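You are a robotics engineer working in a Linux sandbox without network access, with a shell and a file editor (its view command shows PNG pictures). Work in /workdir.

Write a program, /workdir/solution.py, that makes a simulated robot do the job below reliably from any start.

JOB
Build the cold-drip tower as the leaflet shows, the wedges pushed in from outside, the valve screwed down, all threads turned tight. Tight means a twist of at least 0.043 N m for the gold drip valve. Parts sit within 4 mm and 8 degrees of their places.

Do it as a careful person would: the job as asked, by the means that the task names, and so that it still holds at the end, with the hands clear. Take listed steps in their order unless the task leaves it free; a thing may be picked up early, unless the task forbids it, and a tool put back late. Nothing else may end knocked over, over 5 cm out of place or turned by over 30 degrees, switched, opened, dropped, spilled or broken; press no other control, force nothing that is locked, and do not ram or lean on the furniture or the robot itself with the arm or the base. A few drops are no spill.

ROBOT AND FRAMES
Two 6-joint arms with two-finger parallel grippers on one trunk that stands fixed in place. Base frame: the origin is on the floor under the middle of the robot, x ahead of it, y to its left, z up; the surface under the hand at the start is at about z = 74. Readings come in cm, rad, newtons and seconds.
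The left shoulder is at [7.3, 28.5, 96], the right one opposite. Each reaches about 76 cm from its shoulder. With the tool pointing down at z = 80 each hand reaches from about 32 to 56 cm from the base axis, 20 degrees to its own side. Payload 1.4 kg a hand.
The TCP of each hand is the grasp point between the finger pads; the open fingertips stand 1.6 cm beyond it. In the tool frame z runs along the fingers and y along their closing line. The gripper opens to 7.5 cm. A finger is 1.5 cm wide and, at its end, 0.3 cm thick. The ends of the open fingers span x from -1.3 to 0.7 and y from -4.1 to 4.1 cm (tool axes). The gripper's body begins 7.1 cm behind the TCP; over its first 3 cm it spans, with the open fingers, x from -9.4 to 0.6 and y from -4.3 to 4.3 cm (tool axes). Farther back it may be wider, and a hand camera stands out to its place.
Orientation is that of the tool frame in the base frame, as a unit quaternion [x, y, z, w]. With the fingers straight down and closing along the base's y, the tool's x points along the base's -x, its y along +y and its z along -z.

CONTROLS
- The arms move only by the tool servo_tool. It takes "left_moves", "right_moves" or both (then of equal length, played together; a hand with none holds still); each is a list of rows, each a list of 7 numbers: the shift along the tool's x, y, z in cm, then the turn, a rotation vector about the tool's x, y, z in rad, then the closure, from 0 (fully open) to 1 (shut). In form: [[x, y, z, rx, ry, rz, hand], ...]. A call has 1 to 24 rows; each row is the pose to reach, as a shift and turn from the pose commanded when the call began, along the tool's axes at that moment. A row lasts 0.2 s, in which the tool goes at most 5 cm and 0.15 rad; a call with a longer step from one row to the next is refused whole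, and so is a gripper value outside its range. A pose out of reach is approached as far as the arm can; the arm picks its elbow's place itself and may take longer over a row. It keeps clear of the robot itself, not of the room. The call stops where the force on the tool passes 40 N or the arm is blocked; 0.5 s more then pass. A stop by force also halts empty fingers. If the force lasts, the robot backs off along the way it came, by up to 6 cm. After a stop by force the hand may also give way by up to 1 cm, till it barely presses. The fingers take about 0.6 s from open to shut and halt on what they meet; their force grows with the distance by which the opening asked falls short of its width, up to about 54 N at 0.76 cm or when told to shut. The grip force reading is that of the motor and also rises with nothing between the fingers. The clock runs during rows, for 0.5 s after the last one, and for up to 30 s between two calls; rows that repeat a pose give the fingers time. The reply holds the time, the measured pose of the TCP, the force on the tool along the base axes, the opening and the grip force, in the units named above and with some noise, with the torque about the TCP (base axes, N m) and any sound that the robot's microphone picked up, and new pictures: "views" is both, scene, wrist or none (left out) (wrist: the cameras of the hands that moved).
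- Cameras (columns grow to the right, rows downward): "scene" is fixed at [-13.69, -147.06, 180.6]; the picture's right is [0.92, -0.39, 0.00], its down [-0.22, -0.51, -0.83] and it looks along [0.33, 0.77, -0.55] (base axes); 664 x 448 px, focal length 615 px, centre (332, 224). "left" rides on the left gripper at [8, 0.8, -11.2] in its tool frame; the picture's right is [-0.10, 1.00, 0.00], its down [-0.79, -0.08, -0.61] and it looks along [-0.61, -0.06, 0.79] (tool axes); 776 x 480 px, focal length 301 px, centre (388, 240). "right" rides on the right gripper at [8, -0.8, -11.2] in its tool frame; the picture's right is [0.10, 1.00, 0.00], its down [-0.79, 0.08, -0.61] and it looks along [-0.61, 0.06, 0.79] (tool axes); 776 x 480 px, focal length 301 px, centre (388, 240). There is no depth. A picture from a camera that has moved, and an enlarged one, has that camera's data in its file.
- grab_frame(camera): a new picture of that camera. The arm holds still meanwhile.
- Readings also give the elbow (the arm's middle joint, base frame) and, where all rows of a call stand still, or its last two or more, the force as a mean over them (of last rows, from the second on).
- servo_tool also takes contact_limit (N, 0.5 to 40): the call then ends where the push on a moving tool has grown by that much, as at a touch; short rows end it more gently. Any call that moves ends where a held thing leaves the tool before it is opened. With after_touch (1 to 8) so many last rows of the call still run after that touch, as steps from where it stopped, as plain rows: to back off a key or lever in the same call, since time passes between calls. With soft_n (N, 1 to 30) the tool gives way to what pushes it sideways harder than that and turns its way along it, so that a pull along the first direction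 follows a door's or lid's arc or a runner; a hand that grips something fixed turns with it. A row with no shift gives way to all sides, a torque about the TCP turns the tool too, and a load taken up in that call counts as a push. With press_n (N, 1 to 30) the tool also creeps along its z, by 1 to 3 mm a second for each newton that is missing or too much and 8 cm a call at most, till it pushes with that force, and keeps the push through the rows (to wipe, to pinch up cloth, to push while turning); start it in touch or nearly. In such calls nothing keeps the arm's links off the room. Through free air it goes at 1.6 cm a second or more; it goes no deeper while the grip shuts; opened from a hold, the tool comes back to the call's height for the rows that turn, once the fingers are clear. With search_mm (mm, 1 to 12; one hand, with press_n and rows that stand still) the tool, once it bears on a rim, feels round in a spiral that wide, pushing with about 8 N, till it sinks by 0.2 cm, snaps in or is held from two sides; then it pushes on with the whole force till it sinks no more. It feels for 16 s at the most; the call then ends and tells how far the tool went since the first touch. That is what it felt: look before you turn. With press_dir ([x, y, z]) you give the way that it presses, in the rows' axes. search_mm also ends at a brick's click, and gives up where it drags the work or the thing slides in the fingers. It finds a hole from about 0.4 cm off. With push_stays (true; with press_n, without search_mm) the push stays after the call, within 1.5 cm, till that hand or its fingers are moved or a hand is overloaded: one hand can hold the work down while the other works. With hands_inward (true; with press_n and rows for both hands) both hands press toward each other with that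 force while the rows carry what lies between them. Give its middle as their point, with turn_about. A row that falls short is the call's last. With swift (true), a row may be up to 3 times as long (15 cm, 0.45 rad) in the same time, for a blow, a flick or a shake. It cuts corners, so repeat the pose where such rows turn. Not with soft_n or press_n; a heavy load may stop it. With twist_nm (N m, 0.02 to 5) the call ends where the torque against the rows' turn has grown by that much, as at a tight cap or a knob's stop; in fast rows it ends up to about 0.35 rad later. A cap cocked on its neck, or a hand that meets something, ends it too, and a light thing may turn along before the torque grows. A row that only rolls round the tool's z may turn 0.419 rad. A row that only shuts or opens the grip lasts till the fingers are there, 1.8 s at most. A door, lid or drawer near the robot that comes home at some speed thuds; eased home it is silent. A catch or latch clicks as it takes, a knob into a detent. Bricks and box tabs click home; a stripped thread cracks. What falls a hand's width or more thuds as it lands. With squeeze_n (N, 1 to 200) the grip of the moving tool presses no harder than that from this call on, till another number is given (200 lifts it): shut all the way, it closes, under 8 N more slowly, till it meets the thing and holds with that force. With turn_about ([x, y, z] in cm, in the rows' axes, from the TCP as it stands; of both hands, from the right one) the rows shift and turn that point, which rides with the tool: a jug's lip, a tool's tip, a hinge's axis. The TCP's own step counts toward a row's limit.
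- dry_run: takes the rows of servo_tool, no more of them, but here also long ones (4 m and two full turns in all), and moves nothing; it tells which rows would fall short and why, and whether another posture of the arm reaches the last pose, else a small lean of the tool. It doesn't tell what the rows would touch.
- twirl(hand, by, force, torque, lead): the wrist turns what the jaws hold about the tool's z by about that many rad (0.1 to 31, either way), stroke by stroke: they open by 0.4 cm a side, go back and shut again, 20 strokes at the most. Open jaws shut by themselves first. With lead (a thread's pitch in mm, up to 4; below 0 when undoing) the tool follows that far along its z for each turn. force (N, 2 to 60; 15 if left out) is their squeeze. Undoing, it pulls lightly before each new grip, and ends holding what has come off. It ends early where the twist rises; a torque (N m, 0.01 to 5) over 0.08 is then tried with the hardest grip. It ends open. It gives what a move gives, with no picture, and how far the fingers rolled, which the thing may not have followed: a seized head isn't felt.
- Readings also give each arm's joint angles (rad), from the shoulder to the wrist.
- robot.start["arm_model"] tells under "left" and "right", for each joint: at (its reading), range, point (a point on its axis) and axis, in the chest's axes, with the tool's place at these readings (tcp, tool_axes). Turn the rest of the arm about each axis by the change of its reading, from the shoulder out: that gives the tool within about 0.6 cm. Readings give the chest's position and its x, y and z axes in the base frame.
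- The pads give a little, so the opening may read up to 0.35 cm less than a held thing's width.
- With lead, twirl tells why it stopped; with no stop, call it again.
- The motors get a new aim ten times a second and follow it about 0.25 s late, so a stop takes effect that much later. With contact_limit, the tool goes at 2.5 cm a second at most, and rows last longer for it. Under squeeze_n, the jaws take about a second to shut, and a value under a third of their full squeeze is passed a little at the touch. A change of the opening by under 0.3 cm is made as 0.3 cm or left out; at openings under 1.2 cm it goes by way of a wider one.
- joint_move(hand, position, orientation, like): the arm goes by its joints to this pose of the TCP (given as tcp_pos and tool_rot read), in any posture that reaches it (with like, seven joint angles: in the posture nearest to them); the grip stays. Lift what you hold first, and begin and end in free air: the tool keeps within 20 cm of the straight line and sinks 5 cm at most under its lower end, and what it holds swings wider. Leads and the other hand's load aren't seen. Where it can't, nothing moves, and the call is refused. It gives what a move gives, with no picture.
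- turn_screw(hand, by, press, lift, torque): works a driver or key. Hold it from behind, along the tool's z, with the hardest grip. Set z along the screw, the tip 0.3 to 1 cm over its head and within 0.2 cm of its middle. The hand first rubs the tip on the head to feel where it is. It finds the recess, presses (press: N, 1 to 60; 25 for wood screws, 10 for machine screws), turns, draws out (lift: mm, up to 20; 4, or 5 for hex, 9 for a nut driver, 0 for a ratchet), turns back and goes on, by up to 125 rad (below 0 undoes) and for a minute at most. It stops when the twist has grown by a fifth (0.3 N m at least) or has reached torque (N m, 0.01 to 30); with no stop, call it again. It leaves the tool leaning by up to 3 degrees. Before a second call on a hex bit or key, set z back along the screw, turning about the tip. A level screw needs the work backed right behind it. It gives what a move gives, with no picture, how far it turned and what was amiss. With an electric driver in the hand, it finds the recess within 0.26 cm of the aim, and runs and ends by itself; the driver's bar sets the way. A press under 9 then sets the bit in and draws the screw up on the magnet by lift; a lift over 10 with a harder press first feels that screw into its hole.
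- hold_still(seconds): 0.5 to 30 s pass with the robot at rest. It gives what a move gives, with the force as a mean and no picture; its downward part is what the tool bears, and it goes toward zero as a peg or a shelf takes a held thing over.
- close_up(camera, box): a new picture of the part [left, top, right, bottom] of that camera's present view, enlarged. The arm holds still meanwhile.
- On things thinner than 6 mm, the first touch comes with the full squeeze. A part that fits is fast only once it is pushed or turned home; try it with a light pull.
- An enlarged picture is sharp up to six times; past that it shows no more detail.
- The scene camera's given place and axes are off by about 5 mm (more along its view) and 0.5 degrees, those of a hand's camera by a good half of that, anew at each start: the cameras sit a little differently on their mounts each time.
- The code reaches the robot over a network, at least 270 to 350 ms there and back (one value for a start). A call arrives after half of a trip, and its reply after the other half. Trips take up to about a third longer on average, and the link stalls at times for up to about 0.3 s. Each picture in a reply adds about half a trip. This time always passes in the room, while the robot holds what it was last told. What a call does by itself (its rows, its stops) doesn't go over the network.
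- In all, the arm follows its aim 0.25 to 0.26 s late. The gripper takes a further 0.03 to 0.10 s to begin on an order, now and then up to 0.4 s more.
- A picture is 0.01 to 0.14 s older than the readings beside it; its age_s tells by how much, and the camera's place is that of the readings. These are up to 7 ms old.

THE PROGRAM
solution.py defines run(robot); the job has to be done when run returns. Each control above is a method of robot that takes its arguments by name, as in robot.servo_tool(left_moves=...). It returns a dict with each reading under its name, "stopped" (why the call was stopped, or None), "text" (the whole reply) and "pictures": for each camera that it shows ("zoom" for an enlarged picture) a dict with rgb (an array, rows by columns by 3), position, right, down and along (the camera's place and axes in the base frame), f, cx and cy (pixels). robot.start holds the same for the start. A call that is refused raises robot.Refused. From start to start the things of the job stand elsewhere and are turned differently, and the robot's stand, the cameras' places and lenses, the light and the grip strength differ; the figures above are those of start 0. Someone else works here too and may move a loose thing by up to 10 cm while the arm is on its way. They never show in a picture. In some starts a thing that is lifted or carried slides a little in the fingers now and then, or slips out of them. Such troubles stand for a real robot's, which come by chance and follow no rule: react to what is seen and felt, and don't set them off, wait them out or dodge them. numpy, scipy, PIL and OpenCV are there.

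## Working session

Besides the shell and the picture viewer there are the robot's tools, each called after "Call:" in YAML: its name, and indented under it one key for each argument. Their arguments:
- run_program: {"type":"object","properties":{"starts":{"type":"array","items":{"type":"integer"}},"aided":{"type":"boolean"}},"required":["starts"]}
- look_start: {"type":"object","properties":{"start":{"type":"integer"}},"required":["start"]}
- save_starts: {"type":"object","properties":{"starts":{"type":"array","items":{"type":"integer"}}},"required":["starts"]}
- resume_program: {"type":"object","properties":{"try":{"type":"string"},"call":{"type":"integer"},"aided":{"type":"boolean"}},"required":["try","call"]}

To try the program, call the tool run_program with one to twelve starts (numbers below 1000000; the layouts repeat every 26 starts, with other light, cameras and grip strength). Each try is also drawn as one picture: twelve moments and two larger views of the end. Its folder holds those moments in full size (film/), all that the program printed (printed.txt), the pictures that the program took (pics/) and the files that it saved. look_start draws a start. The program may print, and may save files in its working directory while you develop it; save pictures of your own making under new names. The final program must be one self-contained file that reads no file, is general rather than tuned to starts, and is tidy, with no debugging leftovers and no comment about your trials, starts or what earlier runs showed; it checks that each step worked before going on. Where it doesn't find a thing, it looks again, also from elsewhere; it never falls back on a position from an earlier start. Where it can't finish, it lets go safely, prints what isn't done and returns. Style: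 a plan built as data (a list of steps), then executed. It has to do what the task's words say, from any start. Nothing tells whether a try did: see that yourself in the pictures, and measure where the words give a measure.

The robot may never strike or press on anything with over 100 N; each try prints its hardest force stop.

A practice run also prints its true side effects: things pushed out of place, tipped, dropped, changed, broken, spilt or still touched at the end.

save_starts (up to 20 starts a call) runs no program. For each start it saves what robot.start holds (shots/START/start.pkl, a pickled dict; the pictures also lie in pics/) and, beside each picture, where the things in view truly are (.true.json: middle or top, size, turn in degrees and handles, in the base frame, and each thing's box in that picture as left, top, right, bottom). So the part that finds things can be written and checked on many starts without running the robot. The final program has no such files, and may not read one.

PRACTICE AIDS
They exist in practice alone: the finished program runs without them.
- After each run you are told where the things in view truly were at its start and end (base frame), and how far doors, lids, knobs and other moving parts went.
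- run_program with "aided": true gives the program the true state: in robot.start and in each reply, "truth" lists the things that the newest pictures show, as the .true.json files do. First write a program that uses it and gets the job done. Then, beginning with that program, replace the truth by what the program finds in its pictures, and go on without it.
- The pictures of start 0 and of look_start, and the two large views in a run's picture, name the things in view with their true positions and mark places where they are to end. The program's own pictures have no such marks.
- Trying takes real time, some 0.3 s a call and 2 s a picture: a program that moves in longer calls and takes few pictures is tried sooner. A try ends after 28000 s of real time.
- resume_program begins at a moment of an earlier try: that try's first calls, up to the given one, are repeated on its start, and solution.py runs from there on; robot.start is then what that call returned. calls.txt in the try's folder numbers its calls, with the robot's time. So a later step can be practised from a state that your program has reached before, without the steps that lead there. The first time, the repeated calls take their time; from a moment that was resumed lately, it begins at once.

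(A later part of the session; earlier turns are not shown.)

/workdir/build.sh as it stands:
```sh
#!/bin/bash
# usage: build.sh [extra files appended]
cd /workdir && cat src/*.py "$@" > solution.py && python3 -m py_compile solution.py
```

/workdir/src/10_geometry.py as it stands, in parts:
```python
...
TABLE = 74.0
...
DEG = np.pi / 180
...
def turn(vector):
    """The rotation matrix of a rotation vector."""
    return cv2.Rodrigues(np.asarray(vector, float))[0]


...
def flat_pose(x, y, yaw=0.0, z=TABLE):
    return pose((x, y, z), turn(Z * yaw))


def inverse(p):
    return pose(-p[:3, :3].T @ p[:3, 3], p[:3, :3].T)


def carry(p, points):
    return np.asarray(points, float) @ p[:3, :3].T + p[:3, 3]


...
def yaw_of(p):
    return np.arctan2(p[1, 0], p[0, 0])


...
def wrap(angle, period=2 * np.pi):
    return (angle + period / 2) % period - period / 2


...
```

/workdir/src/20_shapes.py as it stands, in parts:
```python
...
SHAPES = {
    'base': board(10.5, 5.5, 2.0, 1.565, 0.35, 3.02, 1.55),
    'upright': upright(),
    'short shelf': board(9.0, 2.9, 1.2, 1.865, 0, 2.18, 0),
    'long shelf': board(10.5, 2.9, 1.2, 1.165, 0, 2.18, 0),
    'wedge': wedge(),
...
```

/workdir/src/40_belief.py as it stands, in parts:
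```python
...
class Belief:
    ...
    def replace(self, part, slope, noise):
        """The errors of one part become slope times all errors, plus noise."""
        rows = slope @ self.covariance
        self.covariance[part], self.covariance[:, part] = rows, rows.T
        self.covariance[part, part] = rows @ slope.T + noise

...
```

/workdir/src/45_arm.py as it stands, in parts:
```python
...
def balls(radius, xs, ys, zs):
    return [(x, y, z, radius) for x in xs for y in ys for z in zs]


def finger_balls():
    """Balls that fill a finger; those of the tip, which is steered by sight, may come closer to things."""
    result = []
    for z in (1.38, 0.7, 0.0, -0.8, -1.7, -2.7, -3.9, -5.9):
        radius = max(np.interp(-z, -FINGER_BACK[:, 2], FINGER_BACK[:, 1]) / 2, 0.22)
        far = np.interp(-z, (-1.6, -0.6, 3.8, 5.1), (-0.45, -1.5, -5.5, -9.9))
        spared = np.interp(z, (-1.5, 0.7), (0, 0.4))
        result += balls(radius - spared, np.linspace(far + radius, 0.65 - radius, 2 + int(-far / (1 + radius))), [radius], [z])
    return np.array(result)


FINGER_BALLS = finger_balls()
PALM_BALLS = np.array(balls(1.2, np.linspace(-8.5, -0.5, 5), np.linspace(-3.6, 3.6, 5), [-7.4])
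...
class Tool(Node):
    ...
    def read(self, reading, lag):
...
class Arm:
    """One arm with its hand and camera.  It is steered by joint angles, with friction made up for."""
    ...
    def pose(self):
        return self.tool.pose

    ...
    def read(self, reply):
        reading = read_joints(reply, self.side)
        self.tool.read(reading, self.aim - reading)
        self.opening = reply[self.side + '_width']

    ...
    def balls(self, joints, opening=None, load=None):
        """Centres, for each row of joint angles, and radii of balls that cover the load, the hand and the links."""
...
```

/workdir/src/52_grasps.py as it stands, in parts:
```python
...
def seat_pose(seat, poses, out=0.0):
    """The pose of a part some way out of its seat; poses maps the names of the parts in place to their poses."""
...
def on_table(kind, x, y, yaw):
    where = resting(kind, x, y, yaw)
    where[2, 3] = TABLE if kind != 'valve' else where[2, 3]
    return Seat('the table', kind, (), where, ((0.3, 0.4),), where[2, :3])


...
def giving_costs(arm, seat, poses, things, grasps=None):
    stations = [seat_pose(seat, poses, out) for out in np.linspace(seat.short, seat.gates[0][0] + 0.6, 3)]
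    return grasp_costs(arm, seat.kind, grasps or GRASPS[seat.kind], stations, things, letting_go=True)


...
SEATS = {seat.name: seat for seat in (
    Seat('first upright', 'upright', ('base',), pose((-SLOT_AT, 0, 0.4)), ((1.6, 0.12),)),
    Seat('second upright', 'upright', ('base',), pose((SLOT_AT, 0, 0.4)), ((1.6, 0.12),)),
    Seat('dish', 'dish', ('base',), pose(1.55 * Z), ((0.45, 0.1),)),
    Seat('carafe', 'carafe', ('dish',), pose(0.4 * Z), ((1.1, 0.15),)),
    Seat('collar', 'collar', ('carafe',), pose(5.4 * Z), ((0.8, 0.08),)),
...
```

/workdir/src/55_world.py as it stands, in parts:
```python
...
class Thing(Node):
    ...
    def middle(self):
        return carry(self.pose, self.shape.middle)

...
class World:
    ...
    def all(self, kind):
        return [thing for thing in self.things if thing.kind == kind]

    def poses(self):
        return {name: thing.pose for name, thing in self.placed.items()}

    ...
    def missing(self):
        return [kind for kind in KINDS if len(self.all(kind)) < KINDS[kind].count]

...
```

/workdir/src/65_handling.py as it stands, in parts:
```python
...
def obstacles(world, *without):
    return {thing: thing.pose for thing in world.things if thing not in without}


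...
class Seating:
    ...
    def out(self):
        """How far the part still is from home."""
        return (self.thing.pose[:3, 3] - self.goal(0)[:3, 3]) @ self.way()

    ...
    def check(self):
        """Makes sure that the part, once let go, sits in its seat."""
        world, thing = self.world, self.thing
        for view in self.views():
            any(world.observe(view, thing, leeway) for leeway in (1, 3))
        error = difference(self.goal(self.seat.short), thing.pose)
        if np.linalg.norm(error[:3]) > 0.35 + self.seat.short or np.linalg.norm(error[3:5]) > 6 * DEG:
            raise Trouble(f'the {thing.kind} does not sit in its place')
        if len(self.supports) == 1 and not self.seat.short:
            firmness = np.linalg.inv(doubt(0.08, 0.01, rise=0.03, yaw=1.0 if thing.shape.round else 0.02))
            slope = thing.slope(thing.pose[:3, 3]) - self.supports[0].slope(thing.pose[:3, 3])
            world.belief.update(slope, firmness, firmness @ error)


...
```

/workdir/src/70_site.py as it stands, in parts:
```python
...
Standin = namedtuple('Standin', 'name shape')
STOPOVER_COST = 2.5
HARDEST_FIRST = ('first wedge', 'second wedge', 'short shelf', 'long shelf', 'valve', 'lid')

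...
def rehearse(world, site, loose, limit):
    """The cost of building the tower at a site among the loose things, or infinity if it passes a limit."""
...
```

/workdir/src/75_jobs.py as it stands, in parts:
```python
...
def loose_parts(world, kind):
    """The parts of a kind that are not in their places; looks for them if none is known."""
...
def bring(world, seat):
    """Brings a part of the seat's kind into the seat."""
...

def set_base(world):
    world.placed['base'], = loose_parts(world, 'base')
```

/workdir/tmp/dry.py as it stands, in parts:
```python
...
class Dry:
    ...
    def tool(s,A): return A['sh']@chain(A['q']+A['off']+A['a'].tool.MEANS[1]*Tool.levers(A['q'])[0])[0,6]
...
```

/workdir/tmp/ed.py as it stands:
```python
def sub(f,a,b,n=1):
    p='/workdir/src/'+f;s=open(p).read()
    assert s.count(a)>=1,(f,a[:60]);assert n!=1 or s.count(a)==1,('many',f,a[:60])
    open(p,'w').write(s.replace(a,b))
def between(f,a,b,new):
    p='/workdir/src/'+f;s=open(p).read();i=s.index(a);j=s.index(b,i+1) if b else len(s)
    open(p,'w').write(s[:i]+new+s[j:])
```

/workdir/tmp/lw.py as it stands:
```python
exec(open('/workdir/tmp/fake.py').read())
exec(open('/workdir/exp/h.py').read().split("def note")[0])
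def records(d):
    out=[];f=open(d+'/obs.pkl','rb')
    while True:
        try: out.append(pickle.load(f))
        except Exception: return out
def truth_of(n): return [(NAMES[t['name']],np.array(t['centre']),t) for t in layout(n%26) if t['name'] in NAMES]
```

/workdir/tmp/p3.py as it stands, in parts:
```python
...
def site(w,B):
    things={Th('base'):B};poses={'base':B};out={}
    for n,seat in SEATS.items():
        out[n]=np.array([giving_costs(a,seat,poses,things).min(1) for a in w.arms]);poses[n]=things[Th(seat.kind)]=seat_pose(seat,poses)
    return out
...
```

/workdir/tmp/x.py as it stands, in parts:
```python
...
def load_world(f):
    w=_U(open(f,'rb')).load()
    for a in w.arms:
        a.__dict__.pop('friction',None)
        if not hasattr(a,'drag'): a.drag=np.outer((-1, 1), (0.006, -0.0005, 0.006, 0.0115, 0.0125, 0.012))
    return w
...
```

View /workdir/tmp/v.png

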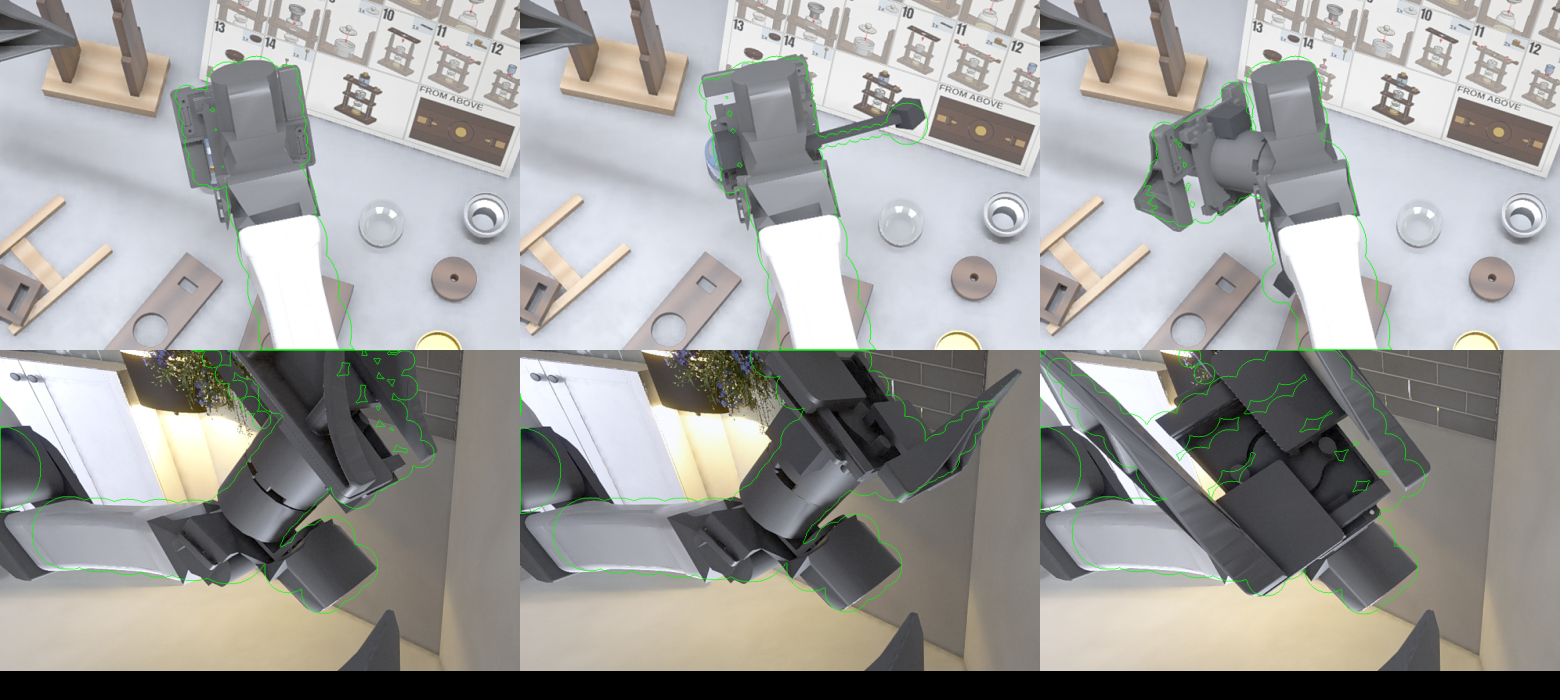

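```bash
cd /workdir
cat > tmp/e.py <<'E'
exec(open('/workdir/tmp/ed.py').read())
sub('45_arm.py','''    return np.array(result)


FINGER_BALLS''','''    return np.array(result + balls(1.5, np.linspace(-8.4, -2.4, 4), [1.5], [-5.9]))


FINGER_BALLS''')
E
python3 tmp/e.py; cat > tmp/p5.py <<'E'
exec(open('/workdir/tmp/lw.py').read())
from multiprocessing import Pool
w=load_world('/workdir/tmp/W/1.pkl')
for a in w.arms:
    a.tool.parent.local=a.nominal_shoulder.copy();a.tool.errors[0]=0
def f(site):
    s=flat_pose(site[0],site[1],site[2]*DEG);poses={'base':s};things={Standin('base',SHAPES['base']):s};out=[]
    for name,seat in SEATS.items():
        poses[name]=seat_pose(seat,poses)
        out.append([giving_costs(a,seat,poses,things).min(1) for a in w.arms]);things[Standin(name,SHAPES[seat.kind])]=poses[name]
    return out
if __name__=='__main__':
    S=list(itertools.product(range(26,51,4),range(0,49,6),range(0,180,15)))
    with Pool(2) as p: R=p.map(f,S,8)
    pickle.dump((S,R),open('/workdir/tmp/sites.pkl','wb'))
E
time timeout 570 python3 tmp/p5.py; cat > tmp/p6.py <<'E'
exec(open('/workdir/dev.py').read())
S,R=pickle.load(open('/workdir/tmp/sites.pkl','rb'));S=np.array(S);C=np.array([[[c.min() for c in seat] for seat in r] for r in R]);best=C.min(2);tot=best.sum(1)
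print('rows x, cols y: best total/yaw/worst')
for x in range(26,51,4):
    print(x,end=': ')
    for y in range(0,49,6):
        m=np.flatnonzero((S[:,0]==x)&(S[:,1]==y));i=m[tot[m].argmin()];print('%4.1f/%3d/%3.1f n%d'%(tot[i],S[i,2],best[i].max(),(best[m].max(1)<4).sum()),end=' | ')
    print()
np.set_printoptions(precision=1,linewidth=200)
print(list(SEATS))
for i in np.argsort(tot)[:3].tolist()+[np.flatnonzero((S==s).all(1))[0] for s in ((30,0,90),(34,0,90),(34,12,60))]: print(S[i],'L',np.minimum(C[i,:,0],99),'\n          R',np.minimum(C[i,:,1],99))
E
python3 tmp/p6.py
```

```text
rows x, cols y: best total/yaw/worst
26:  8.5/ 75/1.5 n9 |  8.3/105/1.5 n9 |  8.6/165/1.5 n9 | 10.4/ 60/1.9 n3 | 11.2/ 75/2.1 n1 | 17.7/ 90/4.6 n0 | 15.5/105/2.2 n1 | 12.4/  0/3.2 n3 |  8.7/ 15/1.5 n6 | 
30:  8.9/120/1.7 n9 |  8.4/150/1.5 n10 |  8.4/120/1.5 n8 |  8.6/  0/1.5 n7 |  9.2/ 45/1.5 n7 | 10.0/ 30/2.1 n6 |  8.9/ 60/1.5 n7 |  8.7/  0/1.5 n6 |  8.5/ 60/1.5 n6 | 
34:  9.7/ 60/2.5 n11 |  8.6/150/1.5 n12 |  8.4/165/1.5 n10 |  8.4/135/1.5 n8 |  8.5/ 15/1.5 n8 |  8.6/150/1.5 n8 |  8.5/165/1.5 n7 |  8.5/  0/1.5 n6 |  8.5/ 60/1.5 n8 | 
38:  9.8/ 60/2.5 n9 |  9.5/135/2.3 n12 |  8.7/135/1.5 n10 |  8.5/135/1.5 n10 |  8.5/ 15/1.5 n9 |  8.5/150/1.5 n10 |  8.5/165/1.5 n8 |  8.6/ 45/1.5 n7 |  9.0/  0/1.5 n8 | 
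42: 10.2/ 60/2.5 n12 |  9.9/165/2.5 n10 |  9.8/135/2.5 n9 |  9.1/150/1.6 n10 |  8.8/ 15/1.5 n9 |  8.9/ 30/1.5 n9 |  8.8/165/1.5 n6 |  9.1/ 45/1.7 n6 | 10.0/  0/2.5 n6 | 
46: 12.7/ 90/2.6 n9 | 10.4/165/2.5 n9 | 10.0/135/2.5 n9 | 10.0/150/2.5 n10 | 10.0/ 15/2.5 n9 | 10.3/150/2.5 n7 | 10.0/165/2.5 n6 | 10.4/ 45/2.5 n5 | 10.2/  0/2.5 n6 | 
50: 14.8/ 90/2.6 n1 | 13.6/135/3.7 n3 | 10.5/135/2.5 n9 | 10.4/150/2.5 n9 | 10.3/150/2.5 n8 | 11.3/ 30/2.5 n6 | 10.4/165/2.5 n6 | 11.5/ 45/2.5 n6 | 12.5/ 45/2.5 n5 | 
['first upright', 'second upright', 'dish', 'carafe', 'collar', 'short shelf', 'brewing glass', 'basket', 'spreader', 'long shelf', 'first wedge', 'second wedge', 'blue glass', 'lid', 'valve']
[ 26   6 105] L [0.3 0.2 1.4 0.4 0.3 1.2 0.4 0.5 1.5 0.1 0.5 0.7 0.1 0.5 0.3] 
          R [0.2 0.4 1.9 0.9 0.6 2.5 1.  0.5 1.5 0.1 0.7 0.6 0.1 0.5 0.3]
[ 26   6 150] L [0.4 0.3 1.4 0.4 0.3 1.2 0.4 0.5 1.5 0.1 0.5 0.7 0.1 0.5 0.3] 
          R [ 0.2  0.2  2.6  0.8  0.6 99.   1.3  0.5  1.5 99.  99.  99.   0.1  0.5  0.3]
[ 30  12 120] L [0.3 0.2 1.4 0.4 0.3 1.2 0.4 0.5 1.5 0.1 0.5 0.7 0.1 0.5 0.3] 
          R [0.2 0.4 2.6 0.8 0.6 2.6 1.1 0.5 1.5 0.2 3.6 1.6 0.2 0.5 0.3]
[30  0 90] L [0.3 0.2 1.4 0.4 0.6 2.1 1.  0.5 1.5 0.1 0.6 0.7 0.1 0.5 0.3] 
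          R [0.2 0.3 1.4 0.4 0.6 2.1 1.  0.5 1.5 0.1 0.7 0.6 0.1 0.5 0.3]
[34  0 90] L [0.3 0.2 1.8 0.9 0.6 2.5 1.  0.5 1.5 0.1 0.6 0.7 0.1 0.5 0.3] 
          R [0.2 0.3 1.8 0.9 0.6 2.5 1.  0.5 1.5 0.1 0.7 0.6 0.1 0.5 0.3]
[34 12 60] L [0.2 0.2 1.4 0.4 0.6 1.6 0.9 0.5 1.5 2.6 2.  4.6 0.1 0.5 0.3] 
          R [99.  99.   1.8  1.   3.   2.5  1.1  0.5  1.5  0.2  0.7  7.7  0.2  0.5  0.3]
real	3m52.156s
user	6m18.461s
sys	0m1.613s
```

```bash
cd /workdir && cat src/35_finding.py | head -75 && cat > tmp/q2.py <<'E'
exec(open('/workdir/tmp/lw.py').read())
for f in sorted(glob.glob('/workdir/tmp/W/*.pkl')):
    w=load_world(f);r=w.all('rest');print(f[-6:],w.missing(),[(k[:1],round(t.pose[2,3]-74,1),carry(inverse(r[0].pose),t.middle)[:2].round(1) if r else None,round(wrap(yaw_of(t.pose)-yaw_of(r[0].pose),np.pi)/DEG) if r else None) for k in ('short shelf','long shelf') for t in w.all(k)], 'stand',[t.middle.round() for t in w.all('stand')],'valve',[t.middle.round() for t in w.all('valve')])
E
python3 tmp/q2.py
```

```text
# ---------------------------------------------------------------- finding things on the table

Kind = namedtuple('Kind', 'count stuff turns')
Kind.__doc__ = "How many there are, what they look made of, and how often they look the same in a full turn."
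KINDS = {
    'leaflet': Kind(1, 'paper', 1), 'base': Kind(1, 'wood', 2), 'long shelf': Kind(1, 'wood', 2),
    'short shelf': Kind(1, 'wood', 2), 'rack': Kind(1, 'warm', 2), 'upright': Kind(2, 'wood', 2),
    'stand': Kind(1, 'warm', 4), 'blue glass': Kind(1, 'blue', 0), 'dish': Kind(1, 'gold', 0), 'lid': Kind(1, 'wood', 0),
    'rest': Kind(1, 'warm', 2), 'valve': Kind(1, 'warm', 1), 'wedge': Kind(2, 'warm', 1), 'collar': Kind(1, 'white', 0),
    'spreader': Kind(1, 'white', 0), 'basket': Kind(1, 'steel', 0), 'brewing glass': Kind(1, 'glass', 0),
    'carafe': Kind(1, 'glass', 0),
}
LOOK_ALIKE = (('long shelf', 'short shelf'), ('lid', 'dish', 'basket', 'collar', 'spreader', 'brewing glass', 'carafe'))
TABLE_LOW, TABLE_HIGH = np.array([15, -80]), np.array([88, 66])
RACK_PITCH, KNOB = 9.0, 8.2
WHITE_MIDDLES = {'collar': 1.1, 'spreader': 2.0}
LEAST_SUPPORT = {'base': 0.65, 'long shelf': 0.68, 'short shelf': 0.68, 'rack': 0.6, 'blue glass': 0.42, 'brewing glass': 0.42, 'carafe': 0.42,
                 'basket': 0.5, 'wedge': 0.5, 'valve': 0.5, 'spreader': 0.5}


def resting(kind, x, y, yaw):
    """The pose of a thing that lies in its usual way with its middle over a spot."""
    lean, height = {'valve': (84 * DEG, 0.48), 'leaflet': (0.55, 0), 'upright': (0, 0.4),
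                    'short shelf': (0, 0.7), 'long shelf': (0, 0.7)}.get(kind, (0, 0))
    rotation = turn(Z * yaw) @ turn(Y * lean)
    return pose((*((x, y) - (rotation @ SHAPES[kind].middle)[:2]), TABLE + height), rotation)


def resting_doubt(kind, where, shift=1.0, yaw=0.2):
    """How far a thing that rests on the table may be from its usual pose."""
    rise, lean = {'valve': (0.04, 0.07), 'leaflet': (1.5, 0.05), 'upright': (0.03, 0.006), 'short shelf': (0.6, 0.1),
                  'long shelf': (0.6, 0.1)}.get(kind, (0.01, 0.002))
    pivot = where[:3, :3] @ (KNOB * Z if kind == 'valve' else SHAPES[kind].middle * (1, 1, 0))
    return doubt(shift, lean, rise, yaw if KINDS[kind].turns else 1e-3, pivot)


def ramp(values, low, high):
    return np.clip((values - low) / (high - low), 0, 1)


def stuffs(view):
    """For each kind of stuff, how much each pixel of the halved picture looks like it, judged against the table."""
    if 'stuffs' not in view.levels:
        red, green, blue = cv2.split(2 * np.log(view.level(2)))
        light, warmth = (red + green + blue) / 3, red - blue
        bare = (np.abs(warmth) < 0.22) & (view.mask[::2, ::2] == 0)
        bare &= light > np.percentile(np.append(light[bare], 0), 70) - 0.5
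        for width in (0.1, 0.06, 0.04):
            sums = cv2.resize(np.dstack([light, warmth, 0 * light + 1]) * (bare[..., None] + np.float32(1e-4)), None, fx=0.125,
                              fy=0.125, interpolation=cv2.INTER_AREA)
            sums = cv2.resize(cv2.GaussianBlur(sums, (0, 0), width * sums.shape[1]), light.shape[::-1])
            lighter, warmer = light - sums[..., 0] / sums[..., 2], warmth - sums[..., 1] / sums[..., 2]
            bare &= (np.abs(lighter) < 2.5 * width) & (np.abs(warmer) < 0.04 + width / 2)
        warm, cold = ramp(warmer, 0.05, 0.2), ramp(-warmer, 0.06, 0.2)
        plain = 1 - np.maximum(ramp(warmer, 0.12, 0.25), cold)
        view.levels['stuffs'] = {
            'table': plain * (1 - warm) * ramp(lighter, -0.45, -0.25) * ramp(lighter, 0.25, 0.12), 'warm': warm, 'blue': cold,
            'wood': np.maximum(warm, ramp(-lighter, 0.15, 0.4) * ramp(warmer, -0.03, 0.05)) * ramp(lighter, 0.05, -0.1),
            'gold': np.maximum(ramp(warmer, 0.3, 0.7), ramp(lighter, 0.1, 0.25)), 'white': plain * ramp(lighter, 0.03, 0.12),
            'steel': plain * ramp(np.abs(lighter), 0.08, 0.25), 'paper': 0 * cold + 1,
            'glass': plain * ramp(-lighter, 0.02, 0.08) * ramp(lighter, -0.7, -0.4)}
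    return view.levels['stuffs']


def patches(view, shape, where, most=70):
    """Points, level with a thing's middle, that show inside its outline and in a ring around it."""
    middle = carry(where, shape.middle)
    lens = {'rgb': np.zeros((64, 64, 3)), 'cx': 32.5, 'cy': 32.5}
    ray = middle - view.camera[:3, 3]
    lens['f'] = 30 * np.linalg.norm(ray) / (shape.radius + 1.3)
    sketch = View(lens, pose(view.camera[:3, 3], turn(swing(Z, unit(ray)))))
    for piece in shape.pieces:
        sketch.cover(carry(where, piece), sketch.mask)
/0.pkl ['rest'] [('s', np.float64(1.2), None, None), ('l', np.float64(1.1), None, None)] stand [array([ 49., -49.,  78.])] valve [array([ 38., -31.,  75.])]
/1.pkl [] [('s', np.float64(0.9), array([ 7.1, -4.2]), -70), ('l', np.float64(0.0), array([-4.6, 16.2]), 9)] stand [array([ 48., -49.,  78.])] valve [array([ 39., -55.,  75.])]
11.pkl [] [('s', np.float64(1.0), array([-9. , -1.4]), 64), ('l', np.float64(1.2), array([4.6, 0. ]), 90)] stand [array([ 59., -44.,  78.])] valve [array([ 30., -41.,  75.])]
12.pkl [] [('s', np.float64(1.0), array([-6.4, -4.4]), -76), ('l', np.float64(1.1), array([4.5, 0. ]), -90)] stand [array([ 54., -19.,  78.])] valve [array([37., -1., 75.])]
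14.pkl [] [('s', np.float64(1.2), array([-7.7,  1.8]), 81), ('l', np.float64(1.1), array([4.5, 0. ]), -90)] stand [array([ 54., -39.,  78.])] valve [array([ 26., -40.,  75.])]
19.pkl [] [('s', np.float64(0.1), array([ 6.2, 24.6]), -56), ('l', np.float64(1.1), array([-0.4, -5.9]), -80)] stand [array([ 49., -44.,  78.])] valve [array([ 29., -33.,  75.])]
/2.pkl [] [('s', np.float64(-0.0), array([-10.4, -19.4]), 88), ('l', np.float64(0.6), array([-1.7, 13. ]), 69)] stand [array([ 67., -43.,  78.])] valve [array([ 63., -42.,  75.])]
/3.pkl [] [('s', np.float64(1.2), array([-7.5,  0.2]), 47), ('l', np.float64(0.7), array([6.5, 6.2]), 87)] stand [array([ 49., -54.,  78.])] valve [array([ 55., -30.,  75.])]
/6.pkl [] [('s', np.float64(0.6), array([-7.2, 13.4]), 80), ('l', np.float64(-0.0), array([ -5. , -17.6]), 64)] stand [array([ 59., -34.,  78.])] valve [array([ 50., -44.,  75.])]
/8.pkl [] [('s', np.float64(1.1), array([-6. , -2.4]), -78), ('l', np.float64(1.1), array([6.3, 0.8]), 80)] stand [array([ 59., -35.,  78.])] valve [array([ 47., -10.,  75.])]
/9.pkl ['rest', 'wedge'] [('s', np.float64(1.1), None, None), ('l', np.float64(1.1), None, None)] stand [array([ 44., -39.,  78.])] valve [array([ 23., -44.,  75.])]
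```

```bash
cd /workdir && cat > tmp/e.py <<'E'
exec(open('/workdir/tmp/ed.py').read())
s=open('/workdir/src/70_site.py').read()
s+='''

def sites(base, loose):
    """Free poses for the base, each unlike those before it; first those with room around them that lie square before the robot."""
    spots = np.array(list(itertools.product(np.arange(25, 47, 1.5), np.arange(-45, 46, 1.5))))
    points = np.vstack([carry(where, thing.shape.hull) for thing, where in loose.items() if thing.kind != 'upright'])
    points = np.unique(np.round(points * (1, 1, 0.5) * 2) / 2, axis=0) * (1, 1, 2)
    options = []
    for yaw in np.arange(0, 180, 10) * DEG:
        axes = turn(Z * yaw)[:2, :2]
        beyond = np.abs((spots @ axes)[:, None] - points[:, :2] @ axes) - base.shape.high[:2]
        gaps = np.linalg.norm(np.maximum(beyond, 0), axis=2)
        edge = spots[:, 0] - np.abs(axes[0]) @ base.shape.high[:2] - TABLE_EDGE
        crowding = np.exp(-(gaps - 0.6 * np.minimum(points[:, 2] - TABLE, 8)).min(1) / 2.5)
        ranks = np.hypot((spots[:, 0] - 31) / 8, spots[:, 1] / 9) + abs(np.cos(yaw)) + crowding
        options += [(rank, *spot, yaw) for rank, spot in zip(ranks, spots)[(gaps.min(1) > 1.3) & (edge > -1)]]
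    chosen = np.zeros((0, 3))
    for _, *site in sorted(options):
        if (np.hypot(np.linalg.norm(chosen[:, :2] - site[:2], axis=1) / 4, wrap(chosen[:, 2] - site[2], np.pi) / 0.3) > 1).all():
            chosen = np.vstack([chosen, site])
            yield flat_pose(*site)
'''.replace('for rank, spot in zip(ranks, spots)[(gaps.min(1) > 1.3) & (edge > -1)]]','for rank, spot, free in zip(ranks, spots, (gaps.min(1) > 1.3) & (edge > 0)) if free]')
s=s.replace("STOPOVER_COST = 2.5","STOPOVER_COST = 2.5\nTABLE_EDGE = 19.0")
open('/workdir/src/70_site.py','w').write(s)
between('75_jobs.py','def set_base',None,'''def set_base(world):
    """Moves the base to where the hands can best build on it, unless it is there already."""
    base, = loose_parts(world, 'base')
    loose = obstacles(world, base)
    least, best = rehearse(world, base.pose, loose, np.inf) - STOPOVER_COST, None
    for count, site in enumerate(itertools.islice(sites(base, loose), 60)):
        if count > 10 and least < 22:
            break
        cost = rehearse(world, site, loose, least)
        if cost < least:
            least, best = cost, on_table('base', *site[:2, 3], yaw_of(site))
    if best:
        bring(world, best)
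    world.placed['base'], = loose_parts(world, 'base')
''')
sub('65_handling.py','''        if np.linalg.norm(error[:3]) > 0.35 + self.seat.short or''','''        if self.supports and np.linalg.norm(error[:3]) > 0.35 + self.seat.short or''')
E
python3 tmp/e.py; cat > tmp/p7.py <<'E'
exec(open('/workdir/tmp/lw.py').read())
from multiprocessing import Pool
def f(n):
    w=load_world('/workdir/tmp/W/%s.pkl'%n);w.placed={};t=time.time();base,=w.all('base');loose=obstacles(w,base);out=['%s stay %.0f'%(n,rehearse(w,base.pose,loose,np.inf))];t1=time.time()
    S=list(itertools.islice(sites(base,loose),200));out.append('n=%d %.1fs'%(len(S),time.time()-t1));least=np.inf
    for i,s in enumerate(S[:30]):
        c=rehearse(w,s,loose,least)
        if c<least: least=c;out.append('#%d(%.0f,%.0f,%.0f)=%.1f'%(i,*s[:2,3],yaw_of(s)/DEG,c))
    return ' '.join(out)+' %.0fs'%(time.time()-t)
if __name__=='__main__':
    with Pool(2) as p:
        for r in p.imap(f,sys.argv[1:]): print(r,flush=True)
E
python3 tmp/p7.py 0 1 2 3 6 8 9 11 12 14 19
```

```text
0 stay 62 n=108 0.9s #0(40,-4,90)=22.8 #3(40,-8,60)=21.6 #8(42,-3,60)=21.5 #10(38,-12,50)=19.9 26s
1 stay 17 n=97 0.9s #0(31,-14,160)=20.4 #2(31,-14,0)=16.5 18s
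2 stay 23 n=28 1.1s #0(40,-4,90)=24.1 #4(44,-4,50)=22.7 #10(46,-6,170)=19.6 20s
3 stay 64 n=170 1.0s #0(38,-10,90)=62.3 #2(43,-9,90)=59.3 #10(43,-9,60)=29.7 #16(46,-8,70)=28.5 #29(43,-6,170)=26.1 13s
6 stay 205 n=81 1.0s #0(25,-9,90)=64.4 #5(28,-16,70)=61.9 15s
8 stay 113 n=47 1.3s #0(25,0,90)=96.4 #1(26,3,80)=58.1 #6(30,3,60)=28.9 #9(31,8,60)=22.6 #10(28,9,100)=21.6 #18(31,10,20)=20.9 #24(34,12,10)=20.7 #27(31,14,0)=18.4 23s
9 stay 19 n=40 0.8s #0(32,4,160)=16.4 #10(34,8,170)=15.8 28s
11 stay 213 n=101 0.9s #0(32,2,170)=59.7 #14(31,-16,170)=58.2 14s
12 stay 84 n=122 0.9s #0(46,8,10)=22.2 8s
14 stay 98 n=32 1.0s #0(25,-8,90)=62.0 #28(40,-36,40)=50.2 13s
19 stay 87 n=107 0.9s #0(36,0,90)=56.8 #1(36,4,90)=45.2 #3(40,0,90)=44.7 #6(38,3,80)=44.6 #10(42,0,70)=44.5 25s
```

```bash
cd /workdir && timeout 560 python3 tmp/dry.py 8 0; grep -E "PICK|TROUBLE|check" tmp/dry8.txt | cut -c1-110 | head -50; ./build.sh exp/h.py
```

```text
8: robot 1306s pics 404 cpu 35s []
0: robot 1191s pics 404 cpu 39s []
   0    0.0 PICK base left cost 0.6 tilt 38 [60.72  5.42 75.  ]
  29   50.6   check [ 0.7  0.6 -0.3 -3.3  0.2 -3.4]  l:bas90
  29   50.6 PICK base right cost 0.6 tilt 10 [ 27.93 -18.06  75.03]
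  63  118.7   check [ 0.1  0.1 -0.6  0.5 -1.3  2.5]  r:bas90
  63  118.7 PICK upright left cost 1.84 tilt 55 [73.02 31.7  86.31]
 107  198.4   check [ 0.1 -0.  -0.1 -1.5 -0.2  0.4] l:bas- l:upr90 r:bas90 r:upr90
 107  198.4 PICK upright left cost 1.52 tilt 55 [73.14 40.73 86.3 ]
 151  276.2   check [-0.4 -0.4 -0.1 -0.8  1.5 -0.7] l:bas- l:upr90 r:bas90 r:upr90
 151  276.2 PICK dish left cost 1.95 tilt 15 [36.41 -5.24 74.75]
 196  363.5   check [ 0.4  0.  -0.3 -2.3 -0.1 -2.1] :bas90 l:dis90 r:bas90 r:dis90
 196  363.5 PICK carafe right cost 1.08 tilt 10 [ 39.36 -45.36  77.1 ]
 237  434.1   check [-0.4 -0.1 -0.7 -1.3  1.4  2. ] :dis90 r:car90 l:dis90 l:car90
 237  434.1 PICK collar right cost 1.0 tilt 20 [ 50.61 -28.41  74.95]
 278  500.4   check [-0.   0.1 -0.2 -5.6  1.  16.9] :car90 r:col90 l:car90 l:col90
 278  500.4 PICK short shelf left cost 1.89 tilt 4 [36.38 30.33 75.67]
 365  610.5   check [-0.   0.6 -0.6  0.8  1.3  1. ] r:sho90 r:upr- r:upr90 r:sho90
 365  610.5 PICK brewing glass right cost 0.92 tilt 20 [ 33.23 -29.56  76.65]
 399  681.9   check [-0.  -0.  -0.   0.  -0.  -0.2]  r:sho90 r:bre- r:bre-
 399  681.9 PICK basket right cost 0.74 tilt 30 [ 60.7  -17.54  76.38]
 449  756.4   check [ 0.1 -0.3 -0.8 -1.1  0.6 -0.2] :bre90 r:bas90 l:bre90 l:bas90
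 449  756.4 PICK spreader right cost 1.81 tilt 30 [ 51.06 -39.65  75.  ]
 492  832.7   check [ 0.   0.1 -0.4 -3.4 -0.9  6. ] :bas90 r:spr90 l:bas90 l:spr90
 492  832.7 PICK long shelf left cost 0.22 tilt 30 [48.65 33.26 75.7 ]
 547  913.4   check [ 0.   0.  -0.8  0.   1.1  0.2] r:lon90 r:upr- r:upr90 r:lon90
 547  913.4 PICK wedge right cost 3.67 tilt 30 [ 42.03 -29.26  74.88]
 589  988.2   check [-1.4  6.4  0.6  1.7 -0.6  0.7] :upr90 r:wed90 l:upr90 l:wed90
 589  988.2 PICK wedge left cost 3.49 tilt 0 [43.34  5.49 74.89]
 621 1051.4   check [ 0.2  0.2 -0.2  1.1 -2.6  1.9]  l:wed90
 621 1051.4 PICK wedge right cost 1.48 tilt 45 [ 33.98 -12.02  74.91]
 660 1119.1   check [ 1.  -6.2  0.1  0.  -0.8  0.8] :upr90 r:wed90 l:upr90 l:wed90
 660 1119.1 PICK blue glass right cost 0.23 tilt 30 [ 51.05 -49.14  77.75]
 700 1182.1   check [-0.1 -0.3 -0.6 -0.8  0.6 -1.1] :lon90 r:blu90 l:lon90 l:blu90
 700 1182.1 PICK lid right cost 1.01 tilt 50 [ 69.01 -12.77  74.88]
 731 1238.9   check [-0.5 -0.7 -0.6  3.  -4.9  2.9]  r:blu90 r:lid90
 731 1238.9 PICK valve right cost 0.64 tilt 84 [46.61 -9.92 74.84]
 768 1306.0   check [-0.1  0.  -0.  -0.1  0.2  0.4]  r:blu90 r:val90
```

Call:
run_program:
  starts: [1,0]

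```text
start 1: the program ran to its end; ended at 461 s after 324 calls; force stops 0; side effects: dt dish is still touched; picture: runs/025_start1/film.png
truly, at the start (base frame, cm): walnut tower base middle [32.1, -15.6, 75.0], turned -179.0 degrees; walnut upright middle [59.0, 23.0, 86.3], turned -83.0 degrees; bamboo wedge middle [29.9, -27.2, 74.9], turned 36.0 degrees; walnut upright middle [60.1, 14.0, 86.3], turned -83.0 degrees; bamboo wedge middle [37.7, -42.7, 74.9], turned -123.0 degrees; short walnut shelf middle [28.5, 24.4, 75.6], turned -97.0 degrees; long walnut shelf middle [29.4, 1.0, 74.6], turned 161.0 degrees; gold drip dish middle [37.9, -33.1, 74.7], turned -64.0 degrees; small glass carafe middle [23.7, -46.7, 77.1], turned 171.0 degrees; white carafe collar middle [28.5, -58.1, 74.9], turned -112.0 degrees; short brewing glass middle [50.7, -21.6, 76.6], turned -37.0 degrees; steel tea basket middle [55.9, -33.4, 76.3], turned 91.0 degrees; white drip spreader middle [56.5, -43.3, 75.0], turned 107.0 degrees; tall blue water glass middle [51.3, 1.0, 77.7], turned 73.0 degrees; round walnut lid middle [47.7, -32.1, 74.8], turned 99.0 degrees; gold drip valve middle [40.5, -55.1, 74.8], turned -11.0 degrees
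truly, at the end (base frame, cm): walnut tower base middle [32.0, -23.7, 75.0], turned 178.0 degrees; walnut upright middle [24.8, -23.4, 86.3], turned 178.0 degrees; bamboo wedge middle [29.4, -29.9, 74.9], turned -2.0 degrees; walnut upright middle [39.2, -23.9, 86.3], turned 178.0 degrees; bamboo wedge middle [37.7, -42.7, 74.9], turned -123.0 degrees; short walnut shelf middle [28.5, 24.4, 75.6], turned -97.0 degrees; long walnut shelf middle [29.4, 1.0, 74.6], turned 161.0 degrees; gold drip dish middle [31.8, -15.6, 76.5], turned -11.0 degrees; small glass carafe middle [23.7, -46.7, 77.1], turned 171.0 degrees; white carafe collar middle [28.5, -58.1, 74.9], turned -112.0 degrees; short brewing glass middle [50.7, -21.6, 76.6], turned -37.0 degrees; steel tea basket middle [55.9, -33.4, 76.3], turned 91.0 degrees; white drip spreader middle [56.5, -43.3, 75.0], turned 107.0 degrees; tall blue water glass middle [51.3, 1.0, 77.7], turned 73.0 degrees; round walnut lid middle [47.7, -32.1, 74.8], turned 99.0 degrees; gold drip valve middle [40.5, -55.1, 74.8], turned -11.0 degrees
dish: the dish does not go into its place
Not done: dish, carafe, collar, short shelf, brewing glass, basket, spreader, long shelf, first wedge, second wedge, blue glass, lid, valve

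start 0: the program ran to its end; ended at 1202 s after 820 calls; force stops 0; side effects: none; picture: runs/025_start0/film.png
truly, at the start (base frame, cm): walnut tower base middle [41.1, -10.5, 75.0], turned -86.0 degrees; walnut upright middle [51.2, 18.8, 86.3], turned -83.0 degrees; bamboo wedge middle [30.2, 1.9, 74.9], turned -21.0 degrees; walnut upright middle [52.2, 9.9, 86.3], turned -83.0 degrees; bamboo wedge middle [28.6, -9.2, 74.9], turned -147.0 degrees; short walnut shelf middle [29.6, 19.9, 75.8], turned -99.0 degrees; long walnut shelf middle [38.5, 18.5, 75.8], turned -99.0 degrees; gold drip dish middle [27.1, -26.9, 74.7], turned -69.0 degrees; small glass carafe middle [58.2, -38.7, 77.1], turned 125.0 degrees; white carafe collar middle [43.8, -56.0, 74.9], turned -94.0 degrees; short brewing glass middle [58.2, -18.3, 76.6], turned 128.0 degrees; steel tea basket middle [23.1, -36.3, 76.3], turned -24.0 degrees; white drip spreader middle [47.8, -38.4, 75.0], turned -154.0 degrees; tall blue water glass middle [47.4, -28.7, 77.7], turned -14.0 degrees; round walnut lid middle [26.1, -46.2, 74.8], turned -21.0 degrees; gold drip valve middle [38.3, -31.4, 74.8], turned -129.0 degrees
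truly, at the end (base frame, cm): walnut tower base middle [40.2, -11.0, 75.0], turned -130.0 degrees; walnut upright middle [35.5, -16.5, 86.3], turned -130.0 degrees; bamboo wedge middle [30.2, 1.9, 74.9], turned -21.0 degrees; walnut upright middle [44.8, -5.5, 86.3], turned -130.0 degrees; bamboo wedge middle [25.9, -1.0, 74.9], turned -155.0 degrees; short walnut shelf middle [40.1, -11.0, 86.2], turned -130.0 degrees; long walnut shelf middle [40.1, -11.0, 95.6], turned -130.0 degrees; gold drip dish middle [40.1, -10.9, 76.2], turned -65.0 degrees; small glass carafe middle [40.1, -10.9, 79.0], turned 100.0 degrees; white carafe collar middle [40.1, -10.9, 82.1], turned -178.0 degrees; short brewing glass middle [40.0, -11.0, 86.9], turned 163.0 degrees; steel tea basket middle [39.9, -11.1, 88.1], turned -35.0 degrees; white drip spreader middle [39.9, -11.1, 90.8], turned -60.0 degrees; tall blue water glass middle [47.4, -28.7, 77.7], turned -14.0 degrees; round walnut lid middle [26.1, -46.2, 74.8], turned -21.0 degrees; gold drip valve middle [38.3, -31.4, 74.8], turned -129.0 degrees
first wedge: the wedge is not where it was
Not done: first wedge, second wedge, blue glass, lid, valve
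```

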